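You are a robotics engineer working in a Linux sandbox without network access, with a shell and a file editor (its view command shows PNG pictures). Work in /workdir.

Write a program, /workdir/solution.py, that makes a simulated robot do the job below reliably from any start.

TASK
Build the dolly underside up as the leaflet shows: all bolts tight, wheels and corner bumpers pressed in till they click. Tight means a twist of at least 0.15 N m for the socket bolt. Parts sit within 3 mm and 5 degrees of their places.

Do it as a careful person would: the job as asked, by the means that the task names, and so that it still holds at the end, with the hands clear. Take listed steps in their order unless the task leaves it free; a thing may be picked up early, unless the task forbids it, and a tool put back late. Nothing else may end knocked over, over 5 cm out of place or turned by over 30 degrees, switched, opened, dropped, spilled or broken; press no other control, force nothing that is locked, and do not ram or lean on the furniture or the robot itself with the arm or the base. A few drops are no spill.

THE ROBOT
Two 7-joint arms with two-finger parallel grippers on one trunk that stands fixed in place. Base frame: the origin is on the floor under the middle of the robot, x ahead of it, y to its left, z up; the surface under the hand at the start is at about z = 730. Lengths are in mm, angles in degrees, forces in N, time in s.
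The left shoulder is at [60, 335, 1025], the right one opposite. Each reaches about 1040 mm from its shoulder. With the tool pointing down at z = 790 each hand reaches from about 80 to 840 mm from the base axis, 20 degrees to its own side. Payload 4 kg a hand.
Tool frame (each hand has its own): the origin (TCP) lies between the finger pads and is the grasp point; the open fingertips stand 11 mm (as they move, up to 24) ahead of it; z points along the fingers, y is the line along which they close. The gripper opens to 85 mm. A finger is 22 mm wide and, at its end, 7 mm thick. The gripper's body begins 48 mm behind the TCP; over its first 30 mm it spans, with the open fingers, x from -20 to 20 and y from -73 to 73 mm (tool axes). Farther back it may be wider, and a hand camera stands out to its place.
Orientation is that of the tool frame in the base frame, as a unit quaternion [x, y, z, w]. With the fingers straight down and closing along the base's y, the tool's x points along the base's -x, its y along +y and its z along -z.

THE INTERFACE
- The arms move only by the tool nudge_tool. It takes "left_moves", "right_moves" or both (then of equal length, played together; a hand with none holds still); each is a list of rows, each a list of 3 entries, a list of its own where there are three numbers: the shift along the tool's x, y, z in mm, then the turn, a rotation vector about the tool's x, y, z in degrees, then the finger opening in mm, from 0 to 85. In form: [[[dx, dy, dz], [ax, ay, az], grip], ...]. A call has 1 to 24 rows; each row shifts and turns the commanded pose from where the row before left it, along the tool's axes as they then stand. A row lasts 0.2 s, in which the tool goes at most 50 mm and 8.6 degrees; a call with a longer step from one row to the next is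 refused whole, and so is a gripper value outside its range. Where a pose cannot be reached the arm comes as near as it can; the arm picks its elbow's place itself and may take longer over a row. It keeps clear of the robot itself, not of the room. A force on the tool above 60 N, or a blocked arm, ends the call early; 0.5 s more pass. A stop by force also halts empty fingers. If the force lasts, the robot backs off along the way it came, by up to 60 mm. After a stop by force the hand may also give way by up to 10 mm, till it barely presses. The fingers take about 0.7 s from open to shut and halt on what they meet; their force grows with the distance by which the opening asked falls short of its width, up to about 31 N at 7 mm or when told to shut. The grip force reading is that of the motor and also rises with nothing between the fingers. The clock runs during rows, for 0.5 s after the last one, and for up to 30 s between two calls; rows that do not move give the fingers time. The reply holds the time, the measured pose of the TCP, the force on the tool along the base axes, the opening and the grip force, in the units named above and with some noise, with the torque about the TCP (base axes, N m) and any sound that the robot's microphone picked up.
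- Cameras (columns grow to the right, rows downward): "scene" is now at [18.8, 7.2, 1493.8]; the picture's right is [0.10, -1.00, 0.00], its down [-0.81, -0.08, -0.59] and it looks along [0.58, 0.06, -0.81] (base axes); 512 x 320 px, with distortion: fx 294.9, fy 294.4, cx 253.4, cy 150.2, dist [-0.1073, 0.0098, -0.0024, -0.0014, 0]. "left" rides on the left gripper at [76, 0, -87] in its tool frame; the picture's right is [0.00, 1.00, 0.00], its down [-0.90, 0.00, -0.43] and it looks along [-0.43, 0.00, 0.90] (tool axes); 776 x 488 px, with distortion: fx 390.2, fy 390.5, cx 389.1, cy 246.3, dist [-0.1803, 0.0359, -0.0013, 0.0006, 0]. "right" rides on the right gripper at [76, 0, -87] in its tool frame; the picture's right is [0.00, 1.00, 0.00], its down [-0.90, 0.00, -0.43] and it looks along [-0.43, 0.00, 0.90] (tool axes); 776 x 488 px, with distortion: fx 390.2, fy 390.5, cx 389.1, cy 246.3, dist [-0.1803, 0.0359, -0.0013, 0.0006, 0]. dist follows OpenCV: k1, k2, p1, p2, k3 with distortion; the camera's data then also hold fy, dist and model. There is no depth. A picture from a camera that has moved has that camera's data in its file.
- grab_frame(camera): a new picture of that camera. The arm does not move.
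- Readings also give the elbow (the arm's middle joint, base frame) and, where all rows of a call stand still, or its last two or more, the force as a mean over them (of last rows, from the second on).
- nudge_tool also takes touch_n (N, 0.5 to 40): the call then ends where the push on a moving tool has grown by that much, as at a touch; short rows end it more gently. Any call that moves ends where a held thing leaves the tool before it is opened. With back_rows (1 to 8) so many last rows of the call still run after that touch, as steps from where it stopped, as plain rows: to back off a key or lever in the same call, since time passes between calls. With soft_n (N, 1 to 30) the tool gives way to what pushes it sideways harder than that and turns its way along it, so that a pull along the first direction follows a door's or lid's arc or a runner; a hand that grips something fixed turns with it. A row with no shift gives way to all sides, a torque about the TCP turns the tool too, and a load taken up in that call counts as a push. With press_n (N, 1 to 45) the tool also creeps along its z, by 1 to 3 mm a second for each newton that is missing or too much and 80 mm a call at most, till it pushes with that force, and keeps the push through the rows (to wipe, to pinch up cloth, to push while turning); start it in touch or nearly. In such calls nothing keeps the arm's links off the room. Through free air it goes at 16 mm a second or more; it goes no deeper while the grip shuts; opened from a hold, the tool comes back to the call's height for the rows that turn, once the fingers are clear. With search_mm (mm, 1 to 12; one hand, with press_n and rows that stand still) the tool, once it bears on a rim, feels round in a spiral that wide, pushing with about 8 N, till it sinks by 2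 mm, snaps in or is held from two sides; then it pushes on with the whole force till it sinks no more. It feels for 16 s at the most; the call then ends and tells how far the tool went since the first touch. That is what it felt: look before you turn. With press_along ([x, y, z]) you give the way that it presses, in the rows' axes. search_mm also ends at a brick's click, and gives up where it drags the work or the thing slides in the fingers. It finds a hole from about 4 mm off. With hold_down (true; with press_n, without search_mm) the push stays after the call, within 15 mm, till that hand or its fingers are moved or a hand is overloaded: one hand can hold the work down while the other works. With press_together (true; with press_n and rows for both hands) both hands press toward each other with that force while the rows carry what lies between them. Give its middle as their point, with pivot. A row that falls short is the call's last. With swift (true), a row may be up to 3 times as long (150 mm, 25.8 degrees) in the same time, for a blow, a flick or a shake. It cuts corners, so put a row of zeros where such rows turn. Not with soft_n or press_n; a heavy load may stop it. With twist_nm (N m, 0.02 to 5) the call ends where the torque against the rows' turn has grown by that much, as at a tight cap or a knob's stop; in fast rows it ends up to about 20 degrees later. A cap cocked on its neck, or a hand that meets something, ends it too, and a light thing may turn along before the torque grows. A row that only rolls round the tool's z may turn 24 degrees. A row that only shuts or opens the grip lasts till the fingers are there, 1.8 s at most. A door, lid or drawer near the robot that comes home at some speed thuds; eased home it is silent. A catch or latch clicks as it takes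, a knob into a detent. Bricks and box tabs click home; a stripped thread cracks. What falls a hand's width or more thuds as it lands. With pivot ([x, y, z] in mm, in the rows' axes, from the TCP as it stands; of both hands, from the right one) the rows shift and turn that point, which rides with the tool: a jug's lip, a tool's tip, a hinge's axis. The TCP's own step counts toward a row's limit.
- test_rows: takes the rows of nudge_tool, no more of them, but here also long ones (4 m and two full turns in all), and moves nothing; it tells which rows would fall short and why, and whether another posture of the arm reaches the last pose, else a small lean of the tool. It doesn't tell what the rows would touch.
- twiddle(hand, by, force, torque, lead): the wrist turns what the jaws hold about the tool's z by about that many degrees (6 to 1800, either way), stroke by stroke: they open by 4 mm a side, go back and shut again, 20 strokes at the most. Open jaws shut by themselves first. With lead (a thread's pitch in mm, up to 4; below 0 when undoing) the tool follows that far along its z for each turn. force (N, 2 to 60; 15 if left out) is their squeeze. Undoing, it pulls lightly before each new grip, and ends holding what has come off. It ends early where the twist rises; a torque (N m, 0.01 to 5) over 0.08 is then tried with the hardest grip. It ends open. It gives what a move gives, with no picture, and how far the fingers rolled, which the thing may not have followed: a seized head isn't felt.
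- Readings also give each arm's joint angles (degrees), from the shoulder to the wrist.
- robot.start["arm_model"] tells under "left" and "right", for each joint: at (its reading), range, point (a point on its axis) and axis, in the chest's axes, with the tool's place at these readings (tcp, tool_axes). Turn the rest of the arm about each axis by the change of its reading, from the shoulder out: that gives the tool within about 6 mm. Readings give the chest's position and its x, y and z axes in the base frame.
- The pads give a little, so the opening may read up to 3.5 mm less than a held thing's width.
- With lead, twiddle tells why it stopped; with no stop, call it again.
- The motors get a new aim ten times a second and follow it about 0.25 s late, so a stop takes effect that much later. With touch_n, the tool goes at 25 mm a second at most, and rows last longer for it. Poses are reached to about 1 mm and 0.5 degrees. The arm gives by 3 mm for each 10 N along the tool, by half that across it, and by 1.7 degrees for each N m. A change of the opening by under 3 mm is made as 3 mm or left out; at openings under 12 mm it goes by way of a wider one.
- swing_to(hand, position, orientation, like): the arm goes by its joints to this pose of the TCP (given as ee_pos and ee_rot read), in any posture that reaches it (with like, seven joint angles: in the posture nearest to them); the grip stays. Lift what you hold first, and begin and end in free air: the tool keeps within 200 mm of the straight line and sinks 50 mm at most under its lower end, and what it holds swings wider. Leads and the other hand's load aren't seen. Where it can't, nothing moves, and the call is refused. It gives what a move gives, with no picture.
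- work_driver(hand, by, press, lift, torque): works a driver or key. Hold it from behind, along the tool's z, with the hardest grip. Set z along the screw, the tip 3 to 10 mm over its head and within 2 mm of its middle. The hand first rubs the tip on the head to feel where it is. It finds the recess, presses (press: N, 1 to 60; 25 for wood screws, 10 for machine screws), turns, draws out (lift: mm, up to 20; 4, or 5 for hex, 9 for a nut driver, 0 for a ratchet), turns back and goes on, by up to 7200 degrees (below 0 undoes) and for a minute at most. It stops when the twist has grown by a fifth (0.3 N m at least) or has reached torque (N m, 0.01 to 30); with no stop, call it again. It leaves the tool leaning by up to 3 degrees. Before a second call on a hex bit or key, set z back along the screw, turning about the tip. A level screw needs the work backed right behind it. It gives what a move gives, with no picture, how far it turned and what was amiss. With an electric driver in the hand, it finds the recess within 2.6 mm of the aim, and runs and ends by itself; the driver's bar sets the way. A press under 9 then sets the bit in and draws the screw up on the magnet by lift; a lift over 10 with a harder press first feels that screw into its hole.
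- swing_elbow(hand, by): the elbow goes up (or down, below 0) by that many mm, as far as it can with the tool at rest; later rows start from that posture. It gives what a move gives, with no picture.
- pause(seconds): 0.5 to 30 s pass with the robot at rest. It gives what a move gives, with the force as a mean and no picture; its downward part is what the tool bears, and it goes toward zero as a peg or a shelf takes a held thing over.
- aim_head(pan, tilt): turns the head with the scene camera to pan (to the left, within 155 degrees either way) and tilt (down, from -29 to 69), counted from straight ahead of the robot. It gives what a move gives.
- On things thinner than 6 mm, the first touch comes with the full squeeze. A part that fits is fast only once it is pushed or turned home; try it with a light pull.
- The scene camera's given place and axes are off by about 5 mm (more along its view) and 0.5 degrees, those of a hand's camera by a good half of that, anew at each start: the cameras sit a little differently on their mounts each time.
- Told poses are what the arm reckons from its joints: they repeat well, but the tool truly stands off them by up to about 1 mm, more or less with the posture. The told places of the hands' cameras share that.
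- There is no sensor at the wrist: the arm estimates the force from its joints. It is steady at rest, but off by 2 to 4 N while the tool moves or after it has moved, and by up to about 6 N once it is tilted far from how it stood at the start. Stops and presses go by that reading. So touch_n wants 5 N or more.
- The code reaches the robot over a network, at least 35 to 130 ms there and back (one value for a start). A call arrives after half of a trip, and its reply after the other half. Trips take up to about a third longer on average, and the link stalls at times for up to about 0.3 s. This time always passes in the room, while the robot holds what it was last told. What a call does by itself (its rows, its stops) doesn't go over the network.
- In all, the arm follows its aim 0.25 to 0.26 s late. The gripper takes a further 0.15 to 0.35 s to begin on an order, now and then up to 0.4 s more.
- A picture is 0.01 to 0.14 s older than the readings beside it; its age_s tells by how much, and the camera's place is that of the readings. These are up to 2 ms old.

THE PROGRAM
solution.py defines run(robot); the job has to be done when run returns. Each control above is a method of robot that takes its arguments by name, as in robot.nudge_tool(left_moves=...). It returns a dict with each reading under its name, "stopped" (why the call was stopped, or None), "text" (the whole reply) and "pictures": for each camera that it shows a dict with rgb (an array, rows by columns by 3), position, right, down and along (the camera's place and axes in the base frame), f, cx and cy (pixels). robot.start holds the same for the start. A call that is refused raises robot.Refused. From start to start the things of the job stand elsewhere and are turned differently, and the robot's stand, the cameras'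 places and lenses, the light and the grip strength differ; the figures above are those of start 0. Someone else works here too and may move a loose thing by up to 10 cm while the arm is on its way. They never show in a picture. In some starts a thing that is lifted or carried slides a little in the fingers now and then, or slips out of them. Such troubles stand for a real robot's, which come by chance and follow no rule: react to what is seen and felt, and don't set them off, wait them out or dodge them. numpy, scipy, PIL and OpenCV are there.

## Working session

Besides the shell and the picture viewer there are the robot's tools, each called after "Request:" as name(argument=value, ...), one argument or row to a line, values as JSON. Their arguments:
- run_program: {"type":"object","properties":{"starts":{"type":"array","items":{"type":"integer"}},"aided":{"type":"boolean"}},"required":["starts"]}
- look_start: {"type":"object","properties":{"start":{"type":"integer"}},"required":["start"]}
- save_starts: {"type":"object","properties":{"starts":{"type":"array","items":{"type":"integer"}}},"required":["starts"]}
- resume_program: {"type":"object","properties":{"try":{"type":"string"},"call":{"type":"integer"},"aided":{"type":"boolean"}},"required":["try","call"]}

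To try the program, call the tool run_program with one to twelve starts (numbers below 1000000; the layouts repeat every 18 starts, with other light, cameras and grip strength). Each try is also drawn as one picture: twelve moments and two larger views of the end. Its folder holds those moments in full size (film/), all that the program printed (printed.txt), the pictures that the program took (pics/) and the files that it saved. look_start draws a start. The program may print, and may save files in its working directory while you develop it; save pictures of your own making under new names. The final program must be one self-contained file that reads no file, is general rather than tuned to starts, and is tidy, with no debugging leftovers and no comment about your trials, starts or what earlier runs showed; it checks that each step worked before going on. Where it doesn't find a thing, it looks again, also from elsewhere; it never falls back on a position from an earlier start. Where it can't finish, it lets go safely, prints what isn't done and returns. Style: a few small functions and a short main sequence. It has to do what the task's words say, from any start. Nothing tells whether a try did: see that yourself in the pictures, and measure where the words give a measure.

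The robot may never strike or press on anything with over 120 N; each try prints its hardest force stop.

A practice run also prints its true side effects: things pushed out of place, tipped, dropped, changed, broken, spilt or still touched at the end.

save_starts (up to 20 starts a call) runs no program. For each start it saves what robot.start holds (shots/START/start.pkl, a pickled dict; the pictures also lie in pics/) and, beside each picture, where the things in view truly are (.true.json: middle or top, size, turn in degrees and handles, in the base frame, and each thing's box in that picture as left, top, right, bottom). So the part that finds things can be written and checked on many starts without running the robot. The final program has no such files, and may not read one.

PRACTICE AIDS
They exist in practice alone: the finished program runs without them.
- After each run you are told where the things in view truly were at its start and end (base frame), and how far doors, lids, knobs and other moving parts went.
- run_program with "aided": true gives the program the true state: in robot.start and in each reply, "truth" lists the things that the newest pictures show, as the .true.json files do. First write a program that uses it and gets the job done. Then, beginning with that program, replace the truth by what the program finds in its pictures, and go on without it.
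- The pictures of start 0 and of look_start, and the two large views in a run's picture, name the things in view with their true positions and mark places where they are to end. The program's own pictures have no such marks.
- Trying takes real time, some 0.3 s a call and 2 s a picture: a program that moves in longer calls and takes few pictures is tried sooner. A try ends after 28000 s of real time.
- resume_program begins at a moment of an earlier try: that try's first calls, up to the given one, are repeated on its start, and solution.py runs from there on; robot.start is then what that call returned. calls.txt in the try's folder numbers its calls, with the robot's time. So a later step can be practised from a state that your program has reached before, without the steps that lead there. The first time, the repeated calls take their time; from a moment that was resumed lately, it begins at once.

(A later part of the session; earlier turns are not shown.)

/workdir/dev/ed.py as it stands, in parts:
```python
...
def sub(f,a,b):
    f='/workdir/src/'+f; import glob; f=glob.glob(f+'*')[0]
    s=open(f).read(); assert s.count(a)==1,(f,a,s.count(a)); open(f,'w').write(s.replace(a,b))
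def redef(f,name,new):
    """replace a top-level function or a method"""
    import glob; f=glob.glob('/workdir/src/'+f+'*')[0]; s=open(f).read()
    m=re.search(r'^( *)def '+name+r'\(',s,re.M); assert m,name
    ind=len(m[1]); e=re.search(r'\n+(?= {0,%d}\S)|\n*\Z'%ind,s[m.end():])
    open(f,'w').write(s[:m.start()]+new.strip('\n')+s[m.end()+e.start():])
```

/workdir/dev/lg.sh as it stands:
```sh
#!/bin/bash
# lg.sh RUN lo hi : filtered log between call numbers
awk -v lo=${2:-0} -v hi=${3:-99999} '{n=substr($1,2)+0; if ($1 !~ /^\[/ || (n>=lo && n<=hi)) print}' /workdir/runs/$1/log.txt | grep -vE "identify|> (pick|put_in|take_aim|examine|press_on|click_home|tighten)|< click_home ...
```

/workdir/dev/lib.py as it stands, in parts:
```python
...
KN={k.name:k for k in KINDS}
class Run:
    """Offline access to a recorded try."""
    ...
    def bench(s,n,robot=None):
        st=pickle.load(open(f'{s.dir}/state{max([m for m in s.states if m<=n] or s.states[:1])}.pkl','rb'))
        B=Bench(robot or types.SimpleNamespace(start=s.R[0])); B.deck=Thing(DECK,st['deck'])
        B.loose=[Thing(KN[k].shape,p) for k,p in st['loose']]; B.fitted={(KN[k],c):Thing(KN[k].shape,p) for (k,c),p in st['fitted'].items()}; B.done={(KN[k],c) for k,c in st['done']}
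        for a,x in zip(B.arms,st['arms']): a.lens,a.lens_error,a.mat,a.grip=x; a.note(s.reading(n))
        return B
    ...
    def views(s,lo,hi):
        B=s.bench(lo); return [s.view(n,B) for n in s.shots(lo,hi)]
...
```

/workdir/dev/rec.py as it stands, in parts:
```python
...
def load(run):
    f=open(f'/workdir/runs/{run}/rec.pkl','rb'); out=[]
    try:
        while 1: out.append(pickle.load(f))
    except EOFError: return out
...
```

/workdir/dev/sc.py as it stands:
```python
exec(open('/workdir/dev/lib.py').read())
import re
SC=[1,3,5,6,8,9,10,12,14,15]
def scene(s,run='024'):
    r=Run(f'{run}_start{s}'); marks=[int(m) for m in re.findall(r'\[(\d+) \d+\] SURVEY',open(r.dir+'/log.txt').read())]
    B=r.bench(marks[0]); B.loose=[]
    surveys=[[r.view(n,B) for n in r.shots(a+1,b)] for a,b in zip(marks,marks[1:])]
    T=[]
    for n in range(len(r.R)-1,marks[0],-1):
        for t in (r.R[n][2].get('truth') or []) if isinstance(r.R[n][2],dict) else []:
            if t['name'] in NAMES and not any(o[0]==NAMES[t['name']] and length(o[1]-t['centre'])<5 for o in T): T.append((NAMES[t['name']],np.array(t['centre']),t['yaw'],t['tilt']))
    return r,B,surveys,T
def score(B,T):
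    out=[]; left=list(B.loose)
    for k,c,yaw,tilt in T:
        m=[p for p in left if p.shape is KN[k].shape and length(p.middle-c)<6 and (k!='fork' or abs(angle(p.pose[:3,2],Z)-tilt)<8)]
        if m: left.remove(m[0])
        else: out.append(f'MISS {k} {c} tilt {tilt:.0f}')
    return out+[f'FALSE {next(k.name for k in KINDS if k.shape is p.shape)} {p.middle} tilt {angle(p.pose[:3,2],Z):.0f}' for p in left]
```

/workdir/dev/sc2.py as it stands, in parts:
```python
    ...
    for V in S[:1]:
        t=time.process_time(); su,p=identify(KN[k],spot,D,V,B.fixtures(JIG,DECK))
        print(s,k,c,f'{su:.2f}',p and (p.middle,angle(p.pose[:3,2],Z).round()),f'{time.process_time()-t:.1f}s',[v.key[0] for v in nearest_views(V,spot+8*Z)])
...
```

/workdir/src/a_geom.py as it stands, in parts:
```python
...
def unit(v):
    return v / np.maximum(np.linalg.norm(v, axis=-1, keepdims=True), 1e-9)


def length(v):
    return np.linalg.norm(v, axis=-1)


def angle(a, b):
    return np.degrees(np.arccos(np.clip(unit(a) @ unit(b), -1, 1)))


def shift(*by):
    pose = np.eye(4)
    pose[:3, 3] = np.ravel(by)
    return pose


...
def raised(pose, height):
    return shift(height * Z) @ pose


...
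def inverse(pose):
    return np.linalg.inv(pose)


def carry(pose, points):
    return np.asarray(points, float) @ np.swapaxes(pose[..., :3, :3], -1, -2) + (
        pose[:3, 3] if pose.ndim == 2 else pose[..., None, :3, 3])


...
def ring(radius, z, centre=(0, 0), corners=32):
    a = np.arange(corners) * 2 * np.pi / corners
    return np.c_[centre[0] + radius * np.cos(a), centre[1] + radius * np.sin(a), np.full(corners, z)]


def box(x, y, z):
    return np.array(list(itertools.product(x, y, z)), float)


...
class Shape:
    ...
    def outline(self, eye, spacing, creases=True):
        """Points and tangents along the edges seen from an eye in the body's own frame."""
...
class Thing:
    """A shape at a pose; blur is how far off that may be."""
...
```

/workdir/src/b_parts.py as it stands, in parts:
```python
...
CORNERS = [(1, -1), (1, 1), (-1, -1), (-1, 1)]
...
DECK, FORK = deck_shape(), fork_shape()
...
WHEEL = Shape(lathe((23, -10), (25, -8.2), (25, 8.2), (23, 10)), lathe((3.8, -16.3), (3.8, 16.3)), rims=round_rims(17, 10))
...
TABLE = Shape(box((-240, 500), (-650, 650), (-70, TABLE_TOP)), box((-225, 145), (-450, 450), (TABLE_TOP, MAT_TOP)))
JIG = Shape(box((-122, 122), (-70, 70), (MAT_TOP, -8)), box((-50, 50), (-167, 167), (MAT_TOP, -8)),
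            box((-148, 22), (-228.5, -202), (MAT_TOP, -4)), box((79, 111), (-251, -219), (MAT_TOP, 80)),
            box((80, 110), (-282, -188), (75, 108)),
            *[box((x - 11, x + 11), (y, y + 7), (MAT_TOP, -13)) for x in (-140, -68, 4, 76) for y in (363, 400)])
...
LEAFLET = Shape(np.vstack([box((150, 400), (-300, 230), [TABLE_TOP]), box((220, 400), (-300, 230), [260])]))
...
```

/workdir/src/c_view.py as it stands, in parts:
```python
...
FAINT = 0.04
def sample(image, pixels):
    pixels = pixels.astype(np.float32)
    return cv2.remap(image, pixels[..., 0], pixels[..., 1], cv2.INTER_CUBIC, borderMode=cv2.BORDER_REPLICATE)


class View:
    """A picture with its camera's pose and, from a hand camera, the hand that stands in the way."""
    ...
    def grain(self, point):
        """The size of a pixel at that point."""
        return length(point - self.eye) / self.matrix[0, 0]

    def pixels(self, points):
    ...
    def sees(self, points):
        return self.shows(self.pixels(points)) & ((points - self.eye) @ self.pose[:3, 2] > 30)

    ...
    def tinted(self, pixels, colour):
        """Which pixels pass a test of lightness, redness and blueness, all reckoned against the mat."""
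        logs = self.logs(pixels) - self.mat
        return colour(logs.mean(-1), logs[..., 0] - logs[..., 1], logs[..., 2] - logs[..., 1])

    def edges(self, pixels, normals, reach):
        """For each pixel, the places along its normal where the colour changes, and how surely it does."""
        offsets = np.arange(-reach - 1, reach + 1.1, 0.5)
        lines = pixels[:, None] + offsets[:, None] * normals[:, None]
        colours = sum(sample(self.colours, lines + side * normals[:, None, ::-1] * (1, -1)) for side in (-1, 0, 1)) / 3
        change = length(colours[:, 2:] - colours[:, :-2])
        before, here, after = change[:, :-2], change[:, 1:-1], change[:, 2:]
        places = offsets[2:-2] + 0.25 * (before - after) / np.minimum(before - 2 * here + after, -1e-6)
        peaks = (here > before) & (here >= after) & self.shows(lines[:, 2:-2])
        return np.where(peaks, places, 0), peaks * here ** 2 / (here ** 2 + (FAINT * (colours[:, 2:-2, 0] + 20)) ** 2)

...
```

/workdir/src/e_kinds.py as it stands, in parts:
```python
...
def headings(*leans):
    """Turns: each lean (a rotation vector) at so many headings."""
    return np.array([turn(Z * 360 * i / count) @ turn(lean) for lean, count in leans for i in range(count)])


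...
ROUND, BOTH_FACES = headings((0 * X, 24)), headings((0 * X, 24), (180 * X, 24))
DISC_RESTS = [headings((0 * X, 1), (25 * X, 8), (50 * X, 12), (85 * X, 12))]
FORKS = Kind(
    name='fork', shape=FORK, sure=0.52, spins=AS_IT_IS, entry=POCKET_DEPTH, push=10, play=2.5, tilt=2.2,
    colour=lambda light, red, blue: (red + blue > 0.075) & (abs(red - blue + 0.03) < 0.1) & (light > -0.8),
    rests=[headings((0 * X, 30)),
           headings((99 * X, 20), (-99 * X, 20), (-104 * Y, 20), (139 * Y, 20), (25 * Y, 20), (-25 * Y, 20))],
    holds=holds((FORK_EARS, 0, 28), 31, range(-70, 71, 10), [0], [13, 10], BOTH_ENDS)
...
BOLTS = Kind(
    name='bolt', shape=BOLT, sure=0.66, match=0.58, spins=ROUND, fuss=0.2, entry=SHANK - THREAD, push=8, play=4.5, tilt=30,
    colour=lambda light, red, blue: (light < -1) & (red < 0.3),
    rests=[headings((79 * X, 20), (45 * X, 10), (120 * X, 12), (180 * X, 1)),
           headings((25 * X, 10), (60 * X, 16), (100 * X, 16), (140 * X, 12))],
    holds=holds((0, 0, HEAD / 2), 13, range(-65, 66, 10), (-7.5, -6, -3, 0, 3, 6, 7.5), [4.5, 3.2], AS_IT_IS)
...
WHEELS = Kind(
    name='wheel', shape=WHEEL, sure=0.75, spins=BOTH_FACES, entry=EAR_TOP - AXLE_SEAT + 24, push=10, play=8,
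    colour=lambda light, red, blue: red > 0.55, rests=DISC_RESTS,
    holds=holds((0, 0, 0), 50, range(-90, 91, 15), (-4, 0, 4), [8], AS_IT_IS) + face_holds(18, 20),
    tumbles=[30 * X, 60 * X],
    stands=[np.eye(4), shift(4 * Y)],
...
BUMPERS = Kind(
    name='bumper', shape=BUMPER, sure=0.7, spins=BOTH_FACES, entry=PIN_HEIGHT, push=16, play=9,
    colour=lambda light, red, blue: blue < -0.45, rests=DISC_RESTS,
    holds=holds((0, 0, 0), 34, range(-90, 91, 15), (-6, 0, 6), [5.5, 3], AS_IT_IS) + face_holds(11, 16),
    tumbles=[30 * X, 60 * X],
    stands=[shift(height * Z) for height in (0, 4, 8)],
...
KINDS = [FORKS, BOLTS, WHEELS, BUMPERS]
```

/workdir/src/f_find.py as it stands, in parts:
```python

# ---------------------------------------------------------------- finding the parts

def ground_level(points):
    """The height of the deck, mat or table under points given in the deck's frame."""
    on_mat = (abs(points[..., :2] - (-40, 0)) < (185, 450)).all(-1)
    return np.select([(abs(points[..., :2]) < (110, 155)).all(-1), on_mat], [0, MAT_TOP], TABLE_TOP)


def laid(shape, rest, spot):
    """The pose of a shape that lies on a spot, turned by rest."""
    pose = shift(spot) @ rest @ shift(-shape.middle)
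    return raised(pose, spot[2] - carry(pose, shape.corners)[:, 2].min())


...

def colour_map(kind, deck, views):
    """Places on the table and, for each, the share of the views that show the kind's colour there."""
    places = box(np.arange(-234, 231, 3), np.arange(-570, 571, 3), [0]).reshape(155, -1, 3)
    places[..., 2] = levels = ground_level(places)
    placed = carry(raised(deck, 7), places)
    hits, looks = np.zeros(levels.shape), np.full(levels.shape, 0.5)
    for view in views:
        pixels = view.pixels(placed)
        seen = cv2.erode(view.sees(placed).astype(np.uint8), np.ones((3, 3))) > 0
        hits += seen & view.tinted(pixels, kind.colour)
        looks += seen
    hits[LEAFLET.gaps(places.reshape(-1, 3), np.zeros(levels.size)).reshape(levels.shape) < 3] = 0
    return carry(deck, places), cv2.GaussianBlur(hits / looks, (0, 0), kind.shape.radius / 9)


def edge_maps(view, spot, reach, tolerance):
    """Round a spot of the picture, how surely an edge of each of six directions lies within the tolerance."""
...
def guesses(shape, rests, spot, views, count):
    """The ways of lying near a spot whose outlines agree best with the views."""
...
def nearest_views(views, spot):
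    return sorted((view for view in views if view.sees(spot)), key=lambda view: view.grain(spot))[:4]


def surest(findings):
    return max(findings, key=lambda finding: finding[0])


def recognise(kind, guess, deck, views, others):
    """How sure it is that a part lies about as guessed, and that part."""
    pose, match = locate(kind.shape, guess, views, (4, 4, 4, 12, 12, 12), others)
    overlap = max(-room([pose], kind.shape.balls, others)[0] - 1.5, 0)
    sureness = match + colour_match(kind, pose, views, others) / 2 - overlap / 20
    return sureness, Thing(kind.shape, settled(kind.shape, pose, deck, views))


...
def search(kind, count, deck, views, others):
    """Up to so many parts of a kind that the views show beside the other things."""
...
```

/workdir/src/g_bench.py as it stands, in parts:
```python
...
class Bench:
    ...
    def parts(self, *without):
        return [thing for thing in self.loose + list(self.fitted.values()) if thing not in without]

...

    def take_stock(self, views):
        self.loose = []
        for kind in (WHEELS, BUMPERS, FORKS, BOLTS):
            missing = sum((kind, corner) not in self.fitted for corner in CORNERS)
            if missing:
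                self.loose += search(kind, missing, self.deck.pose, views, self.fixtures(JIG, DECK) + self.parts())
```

View /workdir/view/a.png

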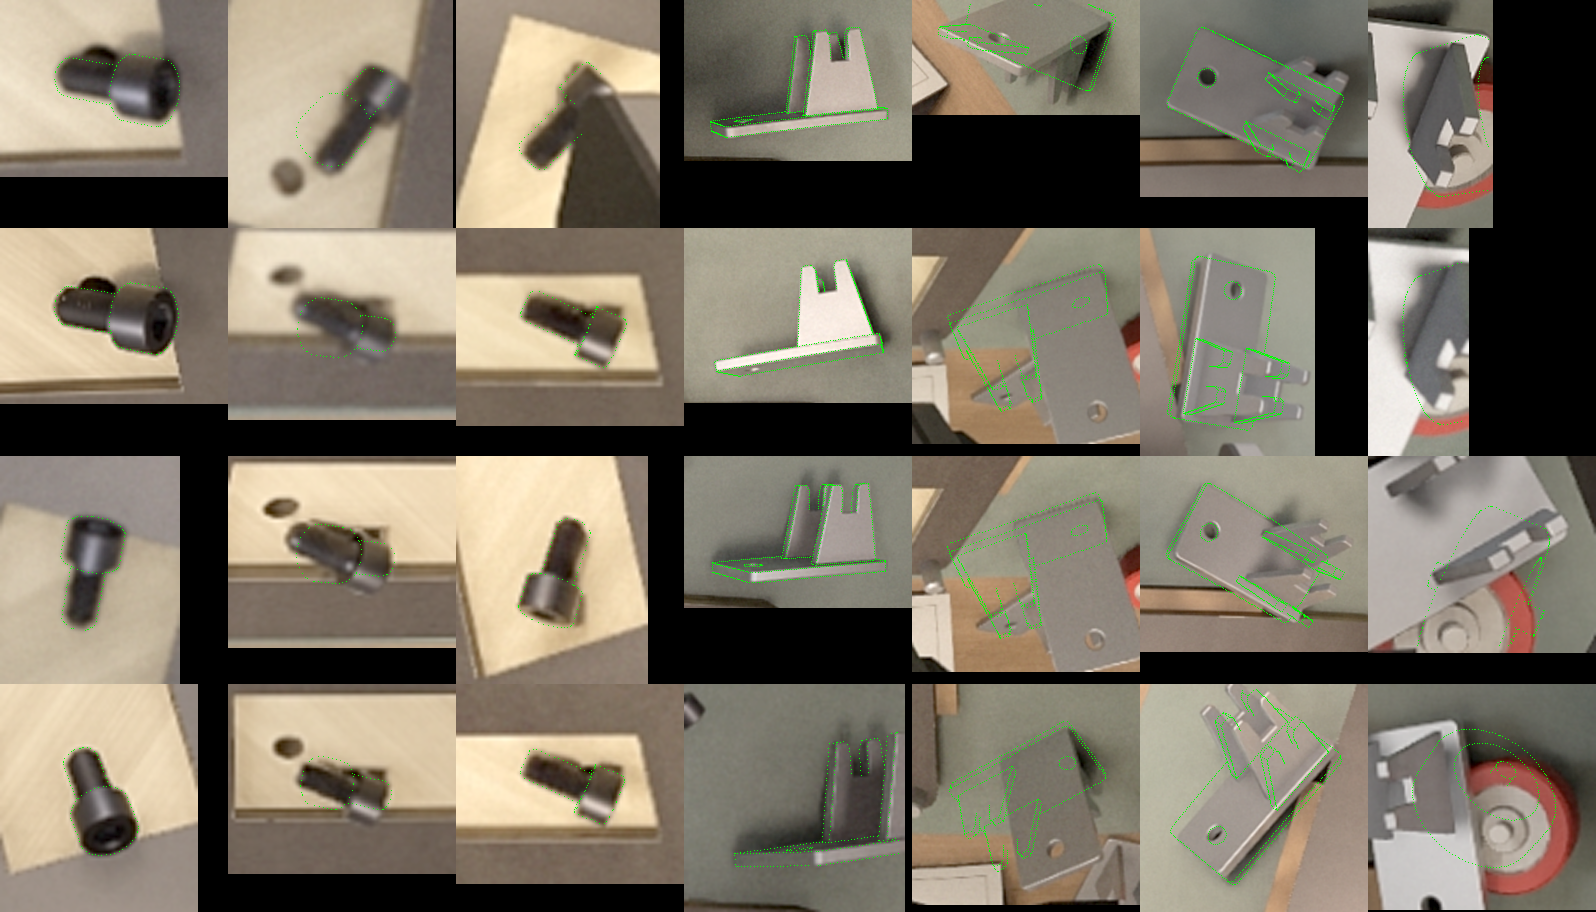

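```bash
cd /workdir && cat dev/ed.py && python - <<'EOF'
exec(open('dev/ed.py').read())
sub('c','''    def edges(self, pixels, normals, reach):''','''    def strange(self, pixels, things):
        """Which pixels lie at an edge that the known things don't account for."""
        known = 1 - self.free
        for thing in things:
            for u, v in self.outline(thing.shape, thing.pose, spacing=1)[1].astype(int).tolist():
                cv2.circle(known, (u, v), 4, 1, -1)
            for piece in thing.shape.pieces:
                corners = carry(thing.pose, piece)
                if np.ptp(piece, axis=0).max() < 200 and self.sees(corners).any():
                    cv2.fillConvexPoly(known, cv2.convexHull(self.pixels(corners).astype(np.int32)), 1)
        colours = cv2.GaussianBlur(self.colours, (0, 0), 1)
        changes = np.sum(np.square(np.gradient(colours, axis=(0, 1)) / (colours[..., :1] + 30)), (0, -1))
        edges = (changes > (FAINT / 2) ** 2) & (cv2.dilate(known, np.ones((7, 7))) == 0)
        return sample(cv2.dilate(edges.astype(np.float32), np.ones((7, 7))), pixels) > 0.5

    def edges(self, pixels, normals, reach):''')
redef('f','colour_map','''def likely_spots(deck, views, test, size, others):
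    """Spots on the table beside the other things whose pixels pass test(view, pixels), the likeliest first."""
    places = box(np.arange(-234, 231, 3), np.arange(-570, 571, 3), [0]).reshape(155, -1, 3)
    places[..., 2] = levels = ground_level(places)
    placed = carry(raised(deck, 7), places)
    hits, looks = np.zeros(levels.shape), np.full(levels.shape, 0.5)
    for view in views:
        seen = cv2.erode(view.sees(placed).astype(np.uint8), np.ones((3, 3))) > 0
        hits += seen & test(view, view.pixels(placed))
        looks += seen
    hits[LEAFLET.gaps(places.reshape(-1, 3), np.zeros(levels.size)).reshape(levels.shape) < 3] = 0
    shares, placed = cv2.GaussianBlur(hits / looks, (0, 0), size / 9).ravel(), placed.reshape(-1, 3)
    for other in others:
        gaps = other.shape.gaps(carry(inverse(other.pose), placed), np.zeros(levels.size))
        shares[gaps < (15 if other.shape is WHEEL else 2)] = 0
    while shares.max() > 0.12:
        spot = placed[shares.argmax()]
        shares[length(placed - spot) < size * 0.7 + 6] = 0
        yield spot - 7 * Z
''')
EOF
cat > dev/cl2.py <<'EOF'
exec(open('/workdir/dev/sc.py').read())
cases=[]
for s,c in [(3,(379,142,761)),(5,(637,225,777)),(14,(384,111,771))]:
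    r,B,S,T=scene(s); cases.append((B,S[0],c))
for run,lo,hi,c in [('023_start11',172,224,(585,296,761)),('023_start23',301,354,(427,251,777)),('023_start20',144,197,(770,30,782))]:
    r=Run(run); cases.append((r.bench(lo),r.views(lo,hi),c))
pickle.dump([(B.deck.pose,V,c,[(k.name,t.pose) for k in KINDS for t in B.fitted.values() if t.shape is k.shape]) for B,V,c in cases],open('/workdir/view/cases.pkl','wb'))
EOF
git stash 2>/dev/null; cp src/f_find.py /tmp/f_new.py; cp bak/s6/f_find.py src/f_find.py; python - <<'EOF'
exec(open('/workdir/dev/sc.py').read())
cases=[]
for s,c in [(3,(379,142,761)),(5,(637,225,777)),(14,(384,111,771))]:
    r,B,S,T=scene(s); cases.append((B,S[0],c))
for run,lo,hi,c in [('023_start11',172,224,(585,296,761)),('023_start23',301,354,(427,251,777)),('023_start20',144,197,(770,30,782))]:
    r=Run(run); cases.append((r.bench(lo),r.views(lo,hi),c))
out=[]
for B,V,c in cases:
    B.take_stock(V); out.append((B.deck.pose,[vars(v) for v in V],c,[(k.name,t.pose) for k in KINDS for t in B.parts() if t.shape is k.shape]))
pickle.dump(out,open('/workdir/view/cases.pkl','wb'))
EOF
cp /tmp/f_new.py src/f_find.py
```

```text
import re
def sub(f,a,b):
    f='/workdir/src/'+f; import glob; f=glob.glob(f+'*')[0]
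    s=open(f).read(); assert s.count(a)==1,(f,a,s.count(a)); open(f,'w').write(s.replace(a,b))
def redef(f,name,new):
    """replace a top-level function or a method"""
    import glob; f=glob.glob('/workdir/src/'+f+'*')[0]; s=open(f).read()
    m=re.search(r'^( *)def '+name+r'\(',s,re.M); assert m,name
    ind=len(m[1]); e=re.search(r'\n+(?= {0,%d}\S)|\n*\Z'%ind,s[m.end():])
    open(f,'w').write(s[:m.start()]+new.strip('\n')+s[m.end()+e.start():])
```

```bash
cd /workdir && cat > dev/cl3.py <<'EOF'
exec(open('/workdir/dev/sc.py').read())
def cases():
    for D,Vs,c,parts in pickle.load(open('/workdir/view/cases.pkl','rb')):
        V=[View.__new__(View) for _ in Vs]
        for v,d in zip(V,Vs): vars(v).update(d)
        yield D,V,np.array(c,float),[Thing(KN[k].shape,p) for k,p in parts]
if __name__=='__main__':
  for D,V,c,parts in cases():
    parts=[p for p in parts if length(p.middle-c)>45]
    others=[Thing(JIG,D),Thing(DECK,D)]+parts; t=time.process_time()
    sp=list(itertools.islice(likely_spots(D,V,lambda v,px:v.strange(px,others+[Thing(TABLE,D),Thing(LEAFLET,D)]),48,others),8))
    print(c,f'{time.process_time()-t:.1f}s',[(s[:2]-c[:2]).round().tolist() for s in sp])
EOF
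python dev/cl3.py
```

```text
[379. 142. 761.] 1.4s [[-0.0, 17.0], [18.0, -19.0], [170.0, 374.0], [8.0, 56.0], [62.0, 380.0], [44.0, 416.0], [-25.0, 365.0], [116.0, 428.0]]
[637. 225. 777.] 1.5s [[-33.0, -15.0], [-25.0, 24.0], [-215.0, 345.0], [-91.0, 270.0], [35.0, 315.0], [-196.0, 309.0], [-269.0, 345.0], [-143.0, 345.0]]
[384. 111. 771.] 1.6s [[1.0, 27.0], [-2.0, -27.0], [19.0, 63.0], [239.0, -258.0], [156.0, 411.0], [-32.0, 3.0], [-26.0, 57.0], [99.0, 438.0]]
[585. 296. 761.] 1.6s [[-26.0, 17.0], [7.0, 42.0], [-53.0, -13.0], [-125.0, 311.0], [-13.0, -394.0], [100.0, 57.0], [-155.0, 284.0], [-217.0, -385.0]]
[427. 251. 777.] 1.6s [[3.0, 19.0], [-6.0, -20.0], [33.0, -8.0], [39.0, 37.0], [199.0, -449.0], [122.0, 223.0], [206.0, 226.0], [-36.0, 7.0]]
[770.  30. 782.] 1.7s [[-77.0, 571.0], [119.0, 331.0], [-200.0, 639.0], [-22.0, 55.0], [-182.0, 604.0], [-239.0, 630.0], [-158.0, 640.0], [-68.0, 610.0]]
```

```bash
cd /workdir && python - <<'EOF'
exec(open('dev/ed.py').read())
redef('f','likely_spots','''def share_map(deck, views, test, blur, others):
    """Places on the table beside the other things, and the share of the views that pass test(view, pixels) there."""
    places = box(np.arange(-234, 231, 3), np.arange(-570, 571, 3), [0]).reshape(155, -1, 3)
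    places[..., 2] = levels = ground_level(places)
    placed = carry(raised(deck, 7), places)
    hits, looks = np.zeros(levels.shape), np.full(levels.shape, 0.5)
    for view in views:
        seen = cv2.erode(view.sees(placed).astype(np.uint8), np.ones((3, 3))) > 0
        hits += seen & test(view, view.pixels(placed))
        looks += seen
    places, placed = places.reshape(-1, 3), placed.reshape(-1, 3)
    hits[LEAFLET.gaps(places, np.zeros(levels.size)).reshape(levels.shape) < 3] = 0
    shares = cv2.GaussianBlur(hits / looks, (0, 0), blur / 3).ravel()
    for other in others:
        gaps = other.shape.gaps(carry(inverse(other.pose), placed), np.zeros(levels.size))
        shares[gaps < (15 if other.shape is WHEEL else 2)] = 0
    return carry(deck, places), shares


def spots_by_colour(kind, deck, views, others):
    return share_map(deck, views, lambda view, pixels: view.tinted(pixels, kind.colour), kind.shape.radius / 3, others)


def spots_by_edges(kind, deck, views, others):
    known = others + [Thing(TABLE, deck), Thing(LEAFLET, deck)]
    places, shares = share_map(deck, views, lambda view, pixels: view.strange(pixels, known), kind.shape.radius / 2.5, others)
    return places, shares * (abs(carry(inverse(deck), places)[:, 1]) < 480)
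''')
redef('f','guesses','''def guesses(shape, rests, spot, views, thorough):
    """The ways of lying near a spot whose outlines agree best with the views."""
    step, span, count = (1 + shape.radius / 25, *((11, 8) if thorough else (7, 4)))
    offsets = box(*[np.arange(-span, span + 1) * step] * 2, np.arange(-1, 20 if thorough else 10, 4.5))
    maps = [edge_maps(view, spot, shape.radius + 1.7 * span * step, 1.3 * step) for view in views]
    moves = [view.pixels(spot + offsets) - view.pixels(spot) for view in views]
    rated = []
    for rest in rests:
        pose, scores, total = laid(shape, rest, spot), 0, 1
        for view, move, (corner, image) in zip(views, moves, maps):
            _, pixels, normals = view.outline(shape, pose, spacing=shape.radius / 12 / view.grain(spot))
            u, v = np.clip(pixels + move[:, None] - corner + 0.5, 0, image.shape[1] - 1).astype(int).T
            directions = np.round(np.arctan2(normals[:, 1], normals[:, 0]) * 6 / np.pi).astype(int) % 6
            scores, total = scores + image[directions[:, None], v, u].sum(0), total + len(pixels)
        rated.append((scores.max() / total, shift(offsets[scores.argmax()]) @ pose))
    return [pose for _, pose in sorted(rated, key=lambda entry: -entry[0])[:count]]
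''')
redef('f','identify','''def identify(kind, spot, deck, views, others, thorough=False):
    """How sure it is that a part lies near a spot, and that part."""
    views = nearest_views(views, spot + 8 * Z)
    found = [(0, None)]
    for rests in kind.rests[:3 if thorough else 2] if len(views) > 1 else []:
        found += [recognise(kind, guess, deck, views, others) for guess in guesses(kind.shape, rests, spot, views[:3], thorough)]
        sureness, part = surest(found)
        if sureness < (0.15 if thorough else 0.3):
            break
        found.append(recognise(kind, part.pose, deck, views, others))
        if sureness > kind.sure + 0.2:
            break
    return surest(found)
''')
redef('f','search','''def search(kind, count, deck, views, others, thorough=False):
    """Up to so many parts of a kind that the views show beside the other things, each with how sure that is.

    A quick search goes by the kind's colour; a thorough one by edges that nothing else accounts for.
    """
    places, shares = (spots_by_edges if thorough else spots_by_colour)(kind, deck, views, others)
    found = []
    for _ in range(count + 3 if thorough else 14):
        if shares.max() < 0.12 or sum(sureness > kind.sure + DOUBT for sureness, _ in found) >= count:
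            break
        spot = places[shares.argmax()]
        sureness, part = identify(kind, spot, deck, views, others, thorough)
        shares[length(places - spot) < kind.shape.radius * 0.7 + 6] = 0
        if sureness > kind.sure:
            found = distinct(found + [(sureness, part)], others)
            shares[length(places - part.middle) < kind.shape.radius + 4] = 0
    return found[:count]


def distinct(findings, others):
    """The findings, surest first, without those that lie where a surer one or another of their kind does."""
    kept = []
    for sureness, part in sorted(findings, key=lambda finding: -finding[0]):
        rivals = [other for other in others + [other for _, other in kept] if other.shape is part.shape]
        if all(length(other.middle - part.middle) > 0.85 * part.shape.radius for other in rivals):
            kept.append((sureness, part))
    return kept
''')
sub('f','''finding the parts
''','''finding the parts

DOUBT = 0.12

''')
redef('g','take_stock','''    def take_stock(self, views):
        """Finds the loose parts, and tells whether all are there. What a quick search leaves in doubt is sought anew."""
        fixtures = self.fixtures(JIG) + [Thing(DECK, raised(self.deck.pose, -3))]
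        self.loose, doubtful = [], {}
        for thorough, kind in itertools.product((False, True), (WHEELS, BUMPERS, FORKS, BOLTS)):
            missing = len(CORNERS) - sum(part.shape is kind.shape for part in self.parts())
            if missing > 0:
                found = search(kind, missing, self.deck.pose, views, fixtures + self.parts(), thorough)
                found = distinct(found + doubtful.get(kind, []), self.parts())[:missing]
                self.loose += [part for sureness, part in found if thorough or sureness > kind.sure + DOUBT]
                doubtful[kind] = found
        return len(self.parts()) >= len(KINDS) * len(CORNERS)
''')
sub('e','''(25 * Y, 20), (-25 * Y, 20))],''','''(25 * Y, 20), (-25 * Y, 20)), ANY_WAY],''')
sub('e','''DISC_RESTS =''','''ANY_WAY = headings(*[(lean * unit(way), 18) for lean, count in ((18, 6), (36, 10), (60, 12), (85, 14), (110, 12), (135, 10), (160, 5))
                     for way in ring(1, 0, corners=count)])
DISC_RESTS =''')
EOF
cat > dev/cl4.py <<'EOF'
exec(open('/workdir/dev/cl3.py').read().split("if __name__")[0])
ims=[]
_id=identify
def identify(*a):
    t=time.process_time(); r=_id(*a); print('   ',a[1][:2].round(),f'{r[0]:.2f} {time.process_time()-t:.0f}s'); return r
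for i,(D,V,c,parts) in enumerate(cases()):
    if i%2!=int(sys.argv[1]): continue
    parts=[p for p in parts if length(p.middle-c)>45 and not (p.shape is FORK and i<3 and any(length(p.middle-f)<3 for f in [(569.88,155.08,782.43),(699.91,278.47,751.84),(525.16,40.68,781.67)]))]
    f=search(FORKS,1,D,V,[Thing(JIG,D),Thing(DECK,raised(D,-3))]+parts,True)
    print(c,[(round(s,2),p.middle,angle(p.pose[:3,2],Z).round()) for s,p in f],flush=True)
EOF
export OMP_NUM_THREADS=1; python dev/cl4.py 0 > /tmp/a.txt & python dev/cl4.py 1 > /tmp/b.txt; wait; cat /tmp/a.txt /tmp/b.txt
```

```text
    [382. 156.] 0.06 4s
    [397. 117.] 0.89 10s
[379. 142. 761.] [(np.float64(0.89), array([379.05, 142.42, 760.74]), np.float64(99.0))]
    [385. 135.] 0.73 62s
[384. 111. 771.] [(np.float64(0.73), array([384.11, 110.61, 771.51]), np.float64(26.0))]
    [433. 267.] 0.84 11s
[427. 251. 777.] [(np.float64(0.84), array([427.23, 251.23, 776.15]), np.float64(106.0))]
    [607. 216.] 0.89 9s
[637. 225. 777.] [(np.float64(0.89), array([637.54, 224.36, 776.44]), np.float64(106.0))]
    [562. 313.] 0.73 8s
[585. 296. 761.] [(np.float64(0.73), array([584.62, 296.51, 760.74]), np.float64(99.0))]
    [913. 367.] 0.73 49s
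[770.  30. 782.] [(np.float64(0.73), array([902.86, 340.15, 762.92]), np.float64(117.0))]
```

```bash
cd /workdir && for r in 018 022; do cat runs/${r}_*/log.txt | grep "locate deck" | awk '{for(i=1;i<=NF;i++) if($i=="deck") print $(i+1)}' | sort -n | awk '{a[NR]=$1} END{print NR, a[1],a[2],a[3],a[5],a[10],a[20],a[int(NR/2)]}'; done; grep -h -B6 -E "locate deck 0\.[0-3]" runs/022_*/log.txt | grep -E "take_aim|locate" | cut -c1-200 | head; for s in 0 4 20; do grep -h "locate deck" runs/023_start$s/log.txt | awk '{for(i=1;i<=NF;i++) if($i=="deck") print $(i+1)}' | sort -n | head -3 | xargs; done
```

```text
192 0.50 0.50 0.53 0.57 0.60 0.61 0.72
218 0.51 0.51 0.52 0.54 0.56 0.60 0.72
0.59 0.60 0.60
0.54 0.62 0.64
0.64 0.66 0.66
```

```bash
cd /workdir && for s in 0 4 7 20; do echo == $s; W=150 dev/lg.sh 023_start$s | grep -E "TROUBLE|lay_down|REFUSED|heard: thud|DROPPED|seated.*False|choose.*(1[0-9]|2[0-9])\.[0-9] at" | grep -v "test drop" | cut -c1-150; done
```

```text
== 0
[69 101] DROPPED at row 2 [468.2 44.3 810.4]
[123 156] < seated fork False 2 0.29 [-1.4 1.4 3.3 -0.8 -0.5 -0. ] 0.16 0.26 0.18 0.25 0.17 0.29
[232 350] DROPPED at row 32 [527.4 151. 808.4]
[232 350] > lay_down left [569.4 310.6 741.9]
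[289 409] < seated fork False 2 0.22 [2.3 2.5 1.8 -0.9 -7.4 0.1] 0.14 0.17 0.22 0.17 0.18 0.21
[353 527] DROPPED at row 20 [516.1 -148.3 847.8]
[407 583] < seated bolt False 2 0.19 [-1.2 5.6 -0.8 -18.7 17.7 88.6] 0.15 0.15 0.06 0.12 0.13 0.19 0.11 0.11 0.10 0.10 0.14
[513 894] REFUSED swing_to it found no way there; nothing moved
[514 894] REFUSED swing_to it found no way there; nothing moved
[515 894] REFUSED swing_to it found no way there; nothing moved
[516 894] REFUSED swing_to it found no way there; nothing moved
[517 894] REFUSED swing_to it found no way there; nothing moved
[518 894] REFUSED swing_to it found no way there; nothing moved
[518 894] TROUBLE it found no way there; nothing moved
[518 894] > lay_down right [523.8 -236.8 748.8]
[581 978] < seated bolt False 2 0.73 [0.6 26.9 -13.6 0.2 -0.1 0. ] 0.73 0.11 0.14 0.24 0.20 0.27 0.18 0.12 0.13 0.09 0.10 0.16
[685 1331] DROPPED at row 6 [484.8 -96.4 848.9]
[740 1388] < seated bolt False 2 0.20 [0.5 1.3 -0.3 -16.6 16.6 89.1] 0.16 0.17 0.13 0.10 0.11 0.20 0.13 0.13 0.15 0.14 0.11
[752 1399] < choose Plan(right 11.7 at [490.3 -129.2 748. ] tilt 1>0 w26 hold [-2. 3.4 19. ] to [400.2 46.1 748.7])
[764 1444] > lay_down right [400.2 46.1 748.7]
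[792 1486] TROUBLE stop: the held thing left the tool; the commanded pose is now the measured one
[846 1540] < seated bolt False 2 0.21 [0. 1.2 -0.1 -17.2 16.9 88.9] 0.16 0.16 0.10 0.11 0.16 0.21 0.13 0.09 0.12 0.11 0.09
[921 1828] < choose Plan(right 18.2 at [510.4 -406.1 741.1] tilt 13>0 w8 hold [-5.5 0. 27.3] to [413.3 170.1 751.3])
[935 1857] > lay_down right [413.3 170.1 751.3]
[1040 2207] DROPPED at row 5 [674.3 331.1 844.2]
[1094 2261] < seated wheel False 2 0.21 [-1.3 -0.8 4.9 0. -0.3 0.1] 0.19 0.21
[1147 2363] DROPPED at row 20 [599.1 174.4 841.8]
[1203 2423] < seated wheel False 2 0.21 [-1.4 1.5 -0.8 0.2 0.6 1.4] 0.21 0.15
[1354 2686] DROPPED at row 15 [682.6 196.8 814.1]
[1410 2747] < seated bumper False 2 0.20 [1.3 -0.6 -1. -1. 1.1 0.3] 0.20 0.16 0.15
[1456 2820] DROPPED at row 4 [460.9 -76.8 814.1]
[1510 2875] < seated bumper False 2 0.11 [-0.1 0.1 -0.5 0. -0.1 -0. ] 0.11 0.10 0.07
== 4
[98 147] DROPPED at row 18 [592.5 254.6 810.8]
[98 147] > lay_down left [580.2 409.7 741.9]
[157 207] < seated fork False 2 0.28 [-1.5 -0.2 4.3 0. -3.6 0.2] 0.27 0.26 0.28 0.26 0.26 0.28
[205 285] DROPPED at row 1 [460. 334.4 826.3]
[259 337] < seated fork False 2 0.31 [0.1 2.4 2.4 -1.4 -2.9 0. ] 0.31 0.30 0.27 0.29 0.29 0.31
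[414 760] DROPPED at row 12 [556.2 52.9 832.9]
[471 822] < seated bolt False 2 0.25 [-3.3 -0.3 -9.1 0.1 -1.2 -0.2] 0.11 0.16 0.25 0.19 0.14 0.18 0.09 0.09 0.11 0.09 0.09
[489 836] < choose Plan(left 12.7 at [562.3 17.1 765.7] tilt 3>1 w13 hold [2.1 0. 21. ] to [430.7 -144.3 748.8])
[501 882] > lay_down left [430.7 -144.3 748.8]
[576 1126] < choose Plan(right 11.6 at [400.4 7.4 748.1] tilt 3>1 w13 hold [-2.1 0. 21. ] to [360.6 -4.4 748.6])
[590 1176] > lay_down right [360.6 -4.4 748.6]
[664 1441] < choose Plan(left 13.5 at [404.6 201.5 748.7] tilt 16>0 w26 hold [7. 3.4 19. ] to [370.6 5.6 748.6])
[676 1472] TROUBLE the part did not come up
[676 1472] > lay_down left [427.9 -143.2 748.8]
[733 1530] < seated bolt False 2 0.26 [-0.3 1.8 -6.9 -1. -0.2 -0. ] 0.16 0.16 0.26 0.12 0.20 0.25 0.20 0.16 0.15 0.14 0.15
[754 1570] DROPPED at row 8 [458.1 44.4 847.7]
[808 1621] < seated bolt False 2 0.23 [-0.6 0.7 -3.3 -0.4 -1. -0. ] 0.18 0.23 0.20 0.14 0.23 0.22 0.20 0.19 0.18 0.14 0.12
[832 1663] REFUSED swing_to it found no way there; nothing moved
[833 1663] REFUSED swing_to it found no way there; nothing moved
[834 1663] REFUSED swing_to it found no way there; nothing moved
[899 1919] TROUBLE stop: the held thing left the tool; the commanded pose is now the measured one
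[899 1919] > lay_down left [350.6 9.5 766. ]
[957 1979] < seated wheel False 2 0.27 [-0.9 -0.1 4.1 0.4 -0.7 -0.2] 0.26 0.27
[1009 2075] DROPPED at row 25 [572.2 256.1 899.7]
[1065 2132] < seated wheel False 2 0.18 [-1.5 2.1 -2. 0.2 -2.6 -0.2] 0.18 0.14
[1145 2264] DROPPED at row 11 [524. 330. 845.3]
[1199 2316] < seated wheel False 2 0.27 [-0.6 -4. -1.3 -0.2 1.6 -1.6] 0.27 0.27
[1247 2394] DROPPED at row 5 [375. -217.3 845. ]
[1301 2446] < seated bumper False 2 0.24 [0.5 0.2 -1.1 -1.9 2.2 0.6] 0.24 0.19 0.19
[1317 2479] TROUBLE stop: the held thing left the tool; the commanded pose is now the measured one
[1371 2530] < seated bumper False 2 0.19 [-0.6 -0.5 -0.5 -0.9 3. -0.1] 0.19 0.19 0.18
[1385 2558] TROUBLE stop: the held thing left the tool; the commanded pose is now the measured one
[1439 2608] < seated bumper False 2 0.20 [-0.4 -0.7 0.1 -1. 1.6 0.2] 0.20 0.19 0.18
[1489 2695] DROPPED at row 13 [633.3 292.6 859.7]
[1545 2751] < seated bumper False 2 0.19 [0.5 -0.7 -1.4 -0. 1.8 0.3] 0.19 0.18 0.12
== 7
[68 98] DROPPED at row 2 [394.5 87.9 810.8]
[123 152] < seated fork False 2 0.27 [-0.7 1.3 3. -0.1 -8. 0.1] 0.19 0.23 0.23 0.27 0.23 0.25
[168 232] DROPPED at row 0 [610.6 271.4 825.2]
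[223 288] < seated fork False 2 0.23 [0.8 0.9 0.9 -2.2 -7.3 0. ] 0.20 0.21 0.23 0.17 0.22 0.21
[238 330] TROUBLE the fork is not where it was
[292 385] < seated fork False 2 0.22 [1. 0.9 1. -1.9 -7.4 -0. ] 0.17 0.19 0.22 0.19 0.20 0.18
[410 590] DROPPED at row 20 [576.9 51. 802.2]
[465 644] < seated bolt False 2 0.33 [2.9 -0. -0.6 8.9 20.1 -44.5] 0.21 0.29 0.26 0.30 0.26 0.31 0.19 0.22 0.24 0.32 0.33
[684 1459] < choose Plan(left 13.1 at [424.2 -74.2 748. ] tilt 2>1 w13 hold [2.1 0. 21. ] to [349.8 46.3 748.7])
[699 1513] > lay_down left [349.8 46.3 748.7]
[725 1548] DROPPED at row 17 [455.4 128.5 802.9]
[780 1602] < seated bolt False 2 0.22 [-2.9 2. -8.7 -0.8 -0.8 -0. ] 0.14 0.14 0.22 0.12 0.15 0.19 0.15 0.11 0.11 0.13 0.18
[901 1939] right {} [460.2, 259.0, 840.7] F [-2.0, -0.3, -1.4] w 0.0 heard: thud
[901 1939] DROPPED at row 13 [460.2 259. 840.7]
[902 1940] right {} [460.2, 259.0, 840.7] F [-1.9, -0.3, -1.3] w 6.1 heard: thud
[955 1992] < seated wheel False 2 0.26 [-1.3 -3.2 -0.2 -0.2 2.9 1.3] 0.26 0.24
[996 2094] DROPPED at row 29 [466.8 10.4 857.8]
[996 2094] > lay_down left [349.8 60.2 758.3]
[1053 2150] < seated wheel False 2 0.20 [-1.5 -0.2 3.2 -0.5 -0.6 -0.3] 0.20 0.20
[1078 2209] TROUBLE no wheel can be got at
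[1133 2264] < seated wheel False 2 0.21 [0. -1.3 6.1 0.1 -1.7 2.4] 0.18 0.21
[1133 2264] TROUBLE no wheel can be got at
[1187 2335] < seated wheel False 2 0.22 [1.1 -0.9 -0.7 0.4 -0.6 5.6] 0.22 0.22
[1187 2335] TROUBLE no wheel can be got at
[1241 2408] < seated wheel False 2 0.23 [0.6 -1.1 5.3 0.3 -4. -0.2] 0.20 0.23
[1241 2408] TROUBLE no wheel can be got at
[1295 2480] < seated wheel False 2 0.22 [0.6 -0.9 6.6 0. -2.1 1.3] 0.17 0.22
[1295 2480] TROUBLE no wheel can be got at
[1349 2550] < seated wheel False 2 0.24 [0.4 -1.1 6.9 0.1 -2.3 1.5] 0.19 0.24
[1349 2550] TROUBLE no wheel can be got at
[1403 2624] < seated wheel False 2 0.20 [0.5 -1.4 5.4 0. -2.8 2.7] 0.18 0.20
[1403 2624] TROUBLE no wheel can be got at
[1457 2698] < seated wheel False 2 0.21 [0.1 -0.8 6.6 0.5 -1.6 2.2] 0.19 0.21
[1457 2698] TROUBLE no wheel can be got at
== 20
[72 108] DROPPED at row 20 [737.8 59.7 824.6]
[127 167] < seated fork False 2 0.29 [-0.6 0.3 4.4 0.7 -0.6 -0. ] 0.27 0.29 0.24 0.25 0.22 0.27
[143 214] TROUBLE stop: the held thing left the tool; the commanded pose is now the measured one
[197 269] < seated fork False 2 0.27 [-0.7 0.4 4.7 1.1 -0.6 0. ] 0.21 0.27 0.22 0.25 0.27 0.24
[220 326] TROUBLE stop: the force on the tool passed its limit at 60 N (the readings are from after the stop); the commanded pose is now the measured 
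[220 326] > lay_down left [500.3 -0.7 742. ]
[278 392] < seated fork False 2 0.27 [-0.9 0.6 1.3 1.7 -5.1 -1.5] 0.24 0.26 0.21 0.27 0.23 0.26
[342 499] TROUBLE the fork is not where it was
[397 558] < seated fork False 2 0.25 [0.8 1.6 1.3 -0.7 -1.4 0.2] 0.12 0.25 0.22 0.22 0.19 0.21
[442 644] < choose Plan(left 10.3 at [825.1 529. 764.1] tilt 56>55 w27 hold [-27. -19. 30.6] to [710.8 -240.2 742. ])
[454 662] > lay_down left [710.8 -240.2 742. ]
[487 720] DROPPED at row 12 [650.3 28.7 850.7]
[543 779] < seated fork False 2 0.31 [-0.9 -0.2 0.1 1. 1.2 0.4] 0.31 0.29 0.30 0.27 0.29 0.30
[603 882] DROPPED at row 12 [738. 58.6 817.8]
[657 939] < seated bolt False 2 0.31 [-1.8 -1.6 -7.3 0.6 -0.7 0.1] 0.17 0.20 0.31 0.10 0.12 0.16 0.16 0.14 0.15 0.14 0.11
[684 967] < choose Plan(left 18.4 at [721. 47.5 765.6] tilt 4>1 w13 hold [-3.9 0. 21. ] to [496.2 79.3 748.7])
[696 1011] > lay_down left [496.2 79.3 748.7]
[846 1587] < choose Plan(right 11.6 at [532.7 -144.5 748.1] tilt 2>4 w8 hold [14.6 0. 18.9] to [510.3 -4.6 748.7])
[860 1637] > lay_down right [510.3 -4.6 748.7]
[935 1932] < choose Plan(right 13.2 at [635.1 -140.4 748.2] tilt 3>0 w26 hold [7. 3.4 19. ] to [510.3 -4.6 748.7])
[949 1958] > lay_down right [510.3 -4.6 748.7]
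[975 1994] DROPPED at row 12 [597.3 137.1 803.3]
[1032 2058] < seated bolt False 2 0.32 [-3.2 -3.2 -1.2 8.7 -22.2 44.4] 0.20 0.22 0.30 0.27 0.32 0.20 0.18 0.22 0.13 0.17 0.14
[1133 2420] DROPPED at row 24 [733.1 -5.9 846. ]
[1273 2621] DROPPED at row 14 [607. 258.7 842.7]
[1330 2685] < seated wheel False 2 0.25 [-1.1 1.9 -1.6 0.3 0.6 2.1] 0.25 0.21
[1401 2800] left {} [547.8, -160.8, 859.4] F [-1.2, -1.1, -2.0] w 48.3 heard: thud | stops so far: 1, the hardest at 60 N
[1402 2801] DROPPED at row 1 [548. -160.7 859.5]
[1459 2865] < seated bumper False 2 0.19 [-0.5 -0.7 0.3 0.1 0.7 -0.2] 0.19 0.17 0.18
[1508 2948] DROPPED at row 17 [588.6 -43.6 814. ]
[1563 3004] < seated bumper False 2 0.71 [3.2 -0.2 9.7 0.9 13.6 -1.5] 0.23 0.37 0.71
```

```bash
cd /workdir && W=260 dev/lg.sh 023_start0 495 530 | cut -c1-260; echo; W=220 dev/lg.sh 023_start4 664 680;  W=220 dev/lg.sh 023_start4 885 903; echo; W=900 dev/lg.sh 023_start7 223 300 | sed -E 's/wh\[[^]]*\]\/[0-9]+ ?//g; s/b[uo]\[[^]]*\]?\/?[0-9]* ?//g'; W=900 dev/lg.sh 023_start20 290 400 | grep -v "stops so far" | sed -E 's/wh\[[^]]*\]\/[0-9]+ ?//g; s/b[uo]\[[^]]*\]?\/?[0-9]* ?//g'
```

```text
[500 871] < examine [505.1 -329.2 748.4]/76
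[506 882] < pick w 13.0 miss [-0.3 0. -0.2]
[510 891] held bolt 0.83 0.87 [-0.8 0.4 0.7 -0.1 -3. -0.3]
[510 891] locate deck 0.80 [-0.1 -0.5 -0.5 -0. 0. -0.1]
[511 891] test_rows right hand would fall short: row 3, 4 (row 3: joint 5, 7 at its end (1 is at the shoulder); short by 5.0 mm and 10.0 degrees; another posture of the arm reaches the last pose)
[513 894] REFUSED swing_to it found no way there; nothing moved
[514 894] REFUSED swing_to it found no way there; nothing moved
[515 894] REFUSED swing_to it found no way there; nothing moved
[516 894] REFUSED swing_to it found no way there; nothing moved
[517 894] REFUSED swing_to it found no way there; nothing moved
[518 894] REFUSED swing_to it found no way there; nothing moved
[518 894] TROUBLE it found no way there; nothing moved
[518 894] > recover (bolt,(1,1)) 0
[518 894] > lay_down right [523.8 -236.8 748.8]
[526 911] test_rows right hand would fall short: row 2, 3, 4, 5, 6, 7, 8, 9 (row 2: joint 6, 7 at its end (1 is at the shoulder); short by 15.0 mm and 5.0 degrees; another posture of the arm reaches the last pose)
[528 924] swing_to right {} [399.8, -500.3, 1030.1] F [2.1, 0.6, 0.0] w 21.6 

[664 1441] < press_on -0.49
[664 1441] > install bolt (-1,1)
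[664 1441] < choose Plan(left 13.5 at [404.6 201.5 748.7] tilt 16>0 w26 hold [7. 3.4 19. ] to [370.6 5.6 748.6])
[670 1462] < examine [404. 202.3 747.7]/78
[676 1472] TROUBLE the part did not come up
[676 1472] > recover (bolt,(-1,1)) 0
[676 1472] > lay_down left [427.9 -143.2 748.8]
[891 1906] < examine [522.5 614.5 748. ]/20
[897 1916] < pick w 49.9 miss [0. 0. 0.1]
[899 1919] left {} [547.1, 400.4, 845.7] F [-0.5, 2.5, -1.7] w 21.5 stop: the held thing left the tool; the commanded pose is now the measured one
[899 1919] TROUBLE stop: the held thing left the tool; the commanded pose is now the measured one
[899 1919] > recover (wheel,(1,-1)) -25
[899 1919] > lay_down left [350.6 9.5 766. ]

[223 288] < seated fork False 2 0.23 [0.8 0.9 0.9 -2.2 -7.3 0. ] 0.20 0.21 0.23 0.17 0.22 0.21
[229 292] < seated fork True 2 0.76 [0.7 -0.8 -0.3 0.2 0.2 0.3] 0.75 0.76 0.36 0.36 0.76 0.75
[229 292] stock fo[377.9 95.6 772.5]/13 fo[633.6 313.9 764.1]/1 fo[464.1 295.4 764.1]/1 
[229 292] > install fork (1,1)
[229 292] < choose Plan(left 2.2 at [633.6 313.9 764.1] tilt 1>0 w31 hold [19. 0. 38.3] to [592.3 187.1 755. ])
[238 330] TROUBLE the fork is not where it was
[238 330] > recover (fork,(1,1)) -25
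[292 385] < seated fork False 2 0.22 [1. 0.9 1. -1.9 -7.4 -0. ] 0.17 0.19 0.22 0.19 0.20 0.18
[298 390] < seated fork True 2 0.78 [0.7 -0.9 -0.2 0.2 0.2 0.3] 0.78 0.77 0.39 0.36 0.77 0.77
[298 390] stock fo[603. 365.1 764. ]/1 fo[378. 95.3 772.4]/13 fo[464. 295.4 764.2]/1 
[298 390] > install fork (1,1)
[298 390] < choose Plan(left 2.2 at [603. 365.1 764. ] tilt 1>0 w31 hold [19. 0. 38.3] to [592.3 187.1 755. ])
[290 424] < pick w 28.1 miss [-0.2 0. -0. ]
[293 425] held fork 0.74 0.74 [-0.7 -0.1 0.9 0.6 -0.7 0.5]
[293 425] locate deck 0.77 [-0.5 0. -0.3 0. 0. 0.1]
[305 444] < seated fork True 2 0.72 [1.2 1. -0.5 -0. -0.1 0.1] 0.72 0.72 0.72 0.48 0.72 0.72
[305 444] > install fork (1,1)
[305 444] < choose Plan(left 2.8 at [503.3 -1.5 763.9] tilt 0>0 w31 hold [-19. 0. 38.3] to [742.9 185.8 755. ])
[314 458] < examine [502.3 -1.1 763.9]/0
[320 468] < pick w 30.8 miss [0.4 0. 0.1]
[324 475] held fork 0.72 0.73 [-0.1 0.1 -0.1 0.1 0.1 -0.1]
[324 475] locate deck 0.74 [0.1 -0.6 0.4 -0.1 -0. 0.1]
[336 493] < seated fork True 2 0.77 [0.4 -0.7 0.7 -0. 0.1 -0. ] 0.77 0.77 0.39 0.43 0.77 0.77
[336 493] > install fork (-1,-1)
[336 493] < choose Plan(left 3.1 at [790.4 334.2 764. ] tilt 10>10 w31 hold [13.8 0. 41.2] to [627.3 13.6 755. ])
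[342 499] TROUBLE the fork is not where it was
[342 499] > recover (fork,(-1,-1)) 0
[397 558] < seated fork False 2 0.25 [0.8 1.6 1.3 -0.7 -1.4 0.2] 0.12 0.25 0.22 0.22 0.19 0.21
```

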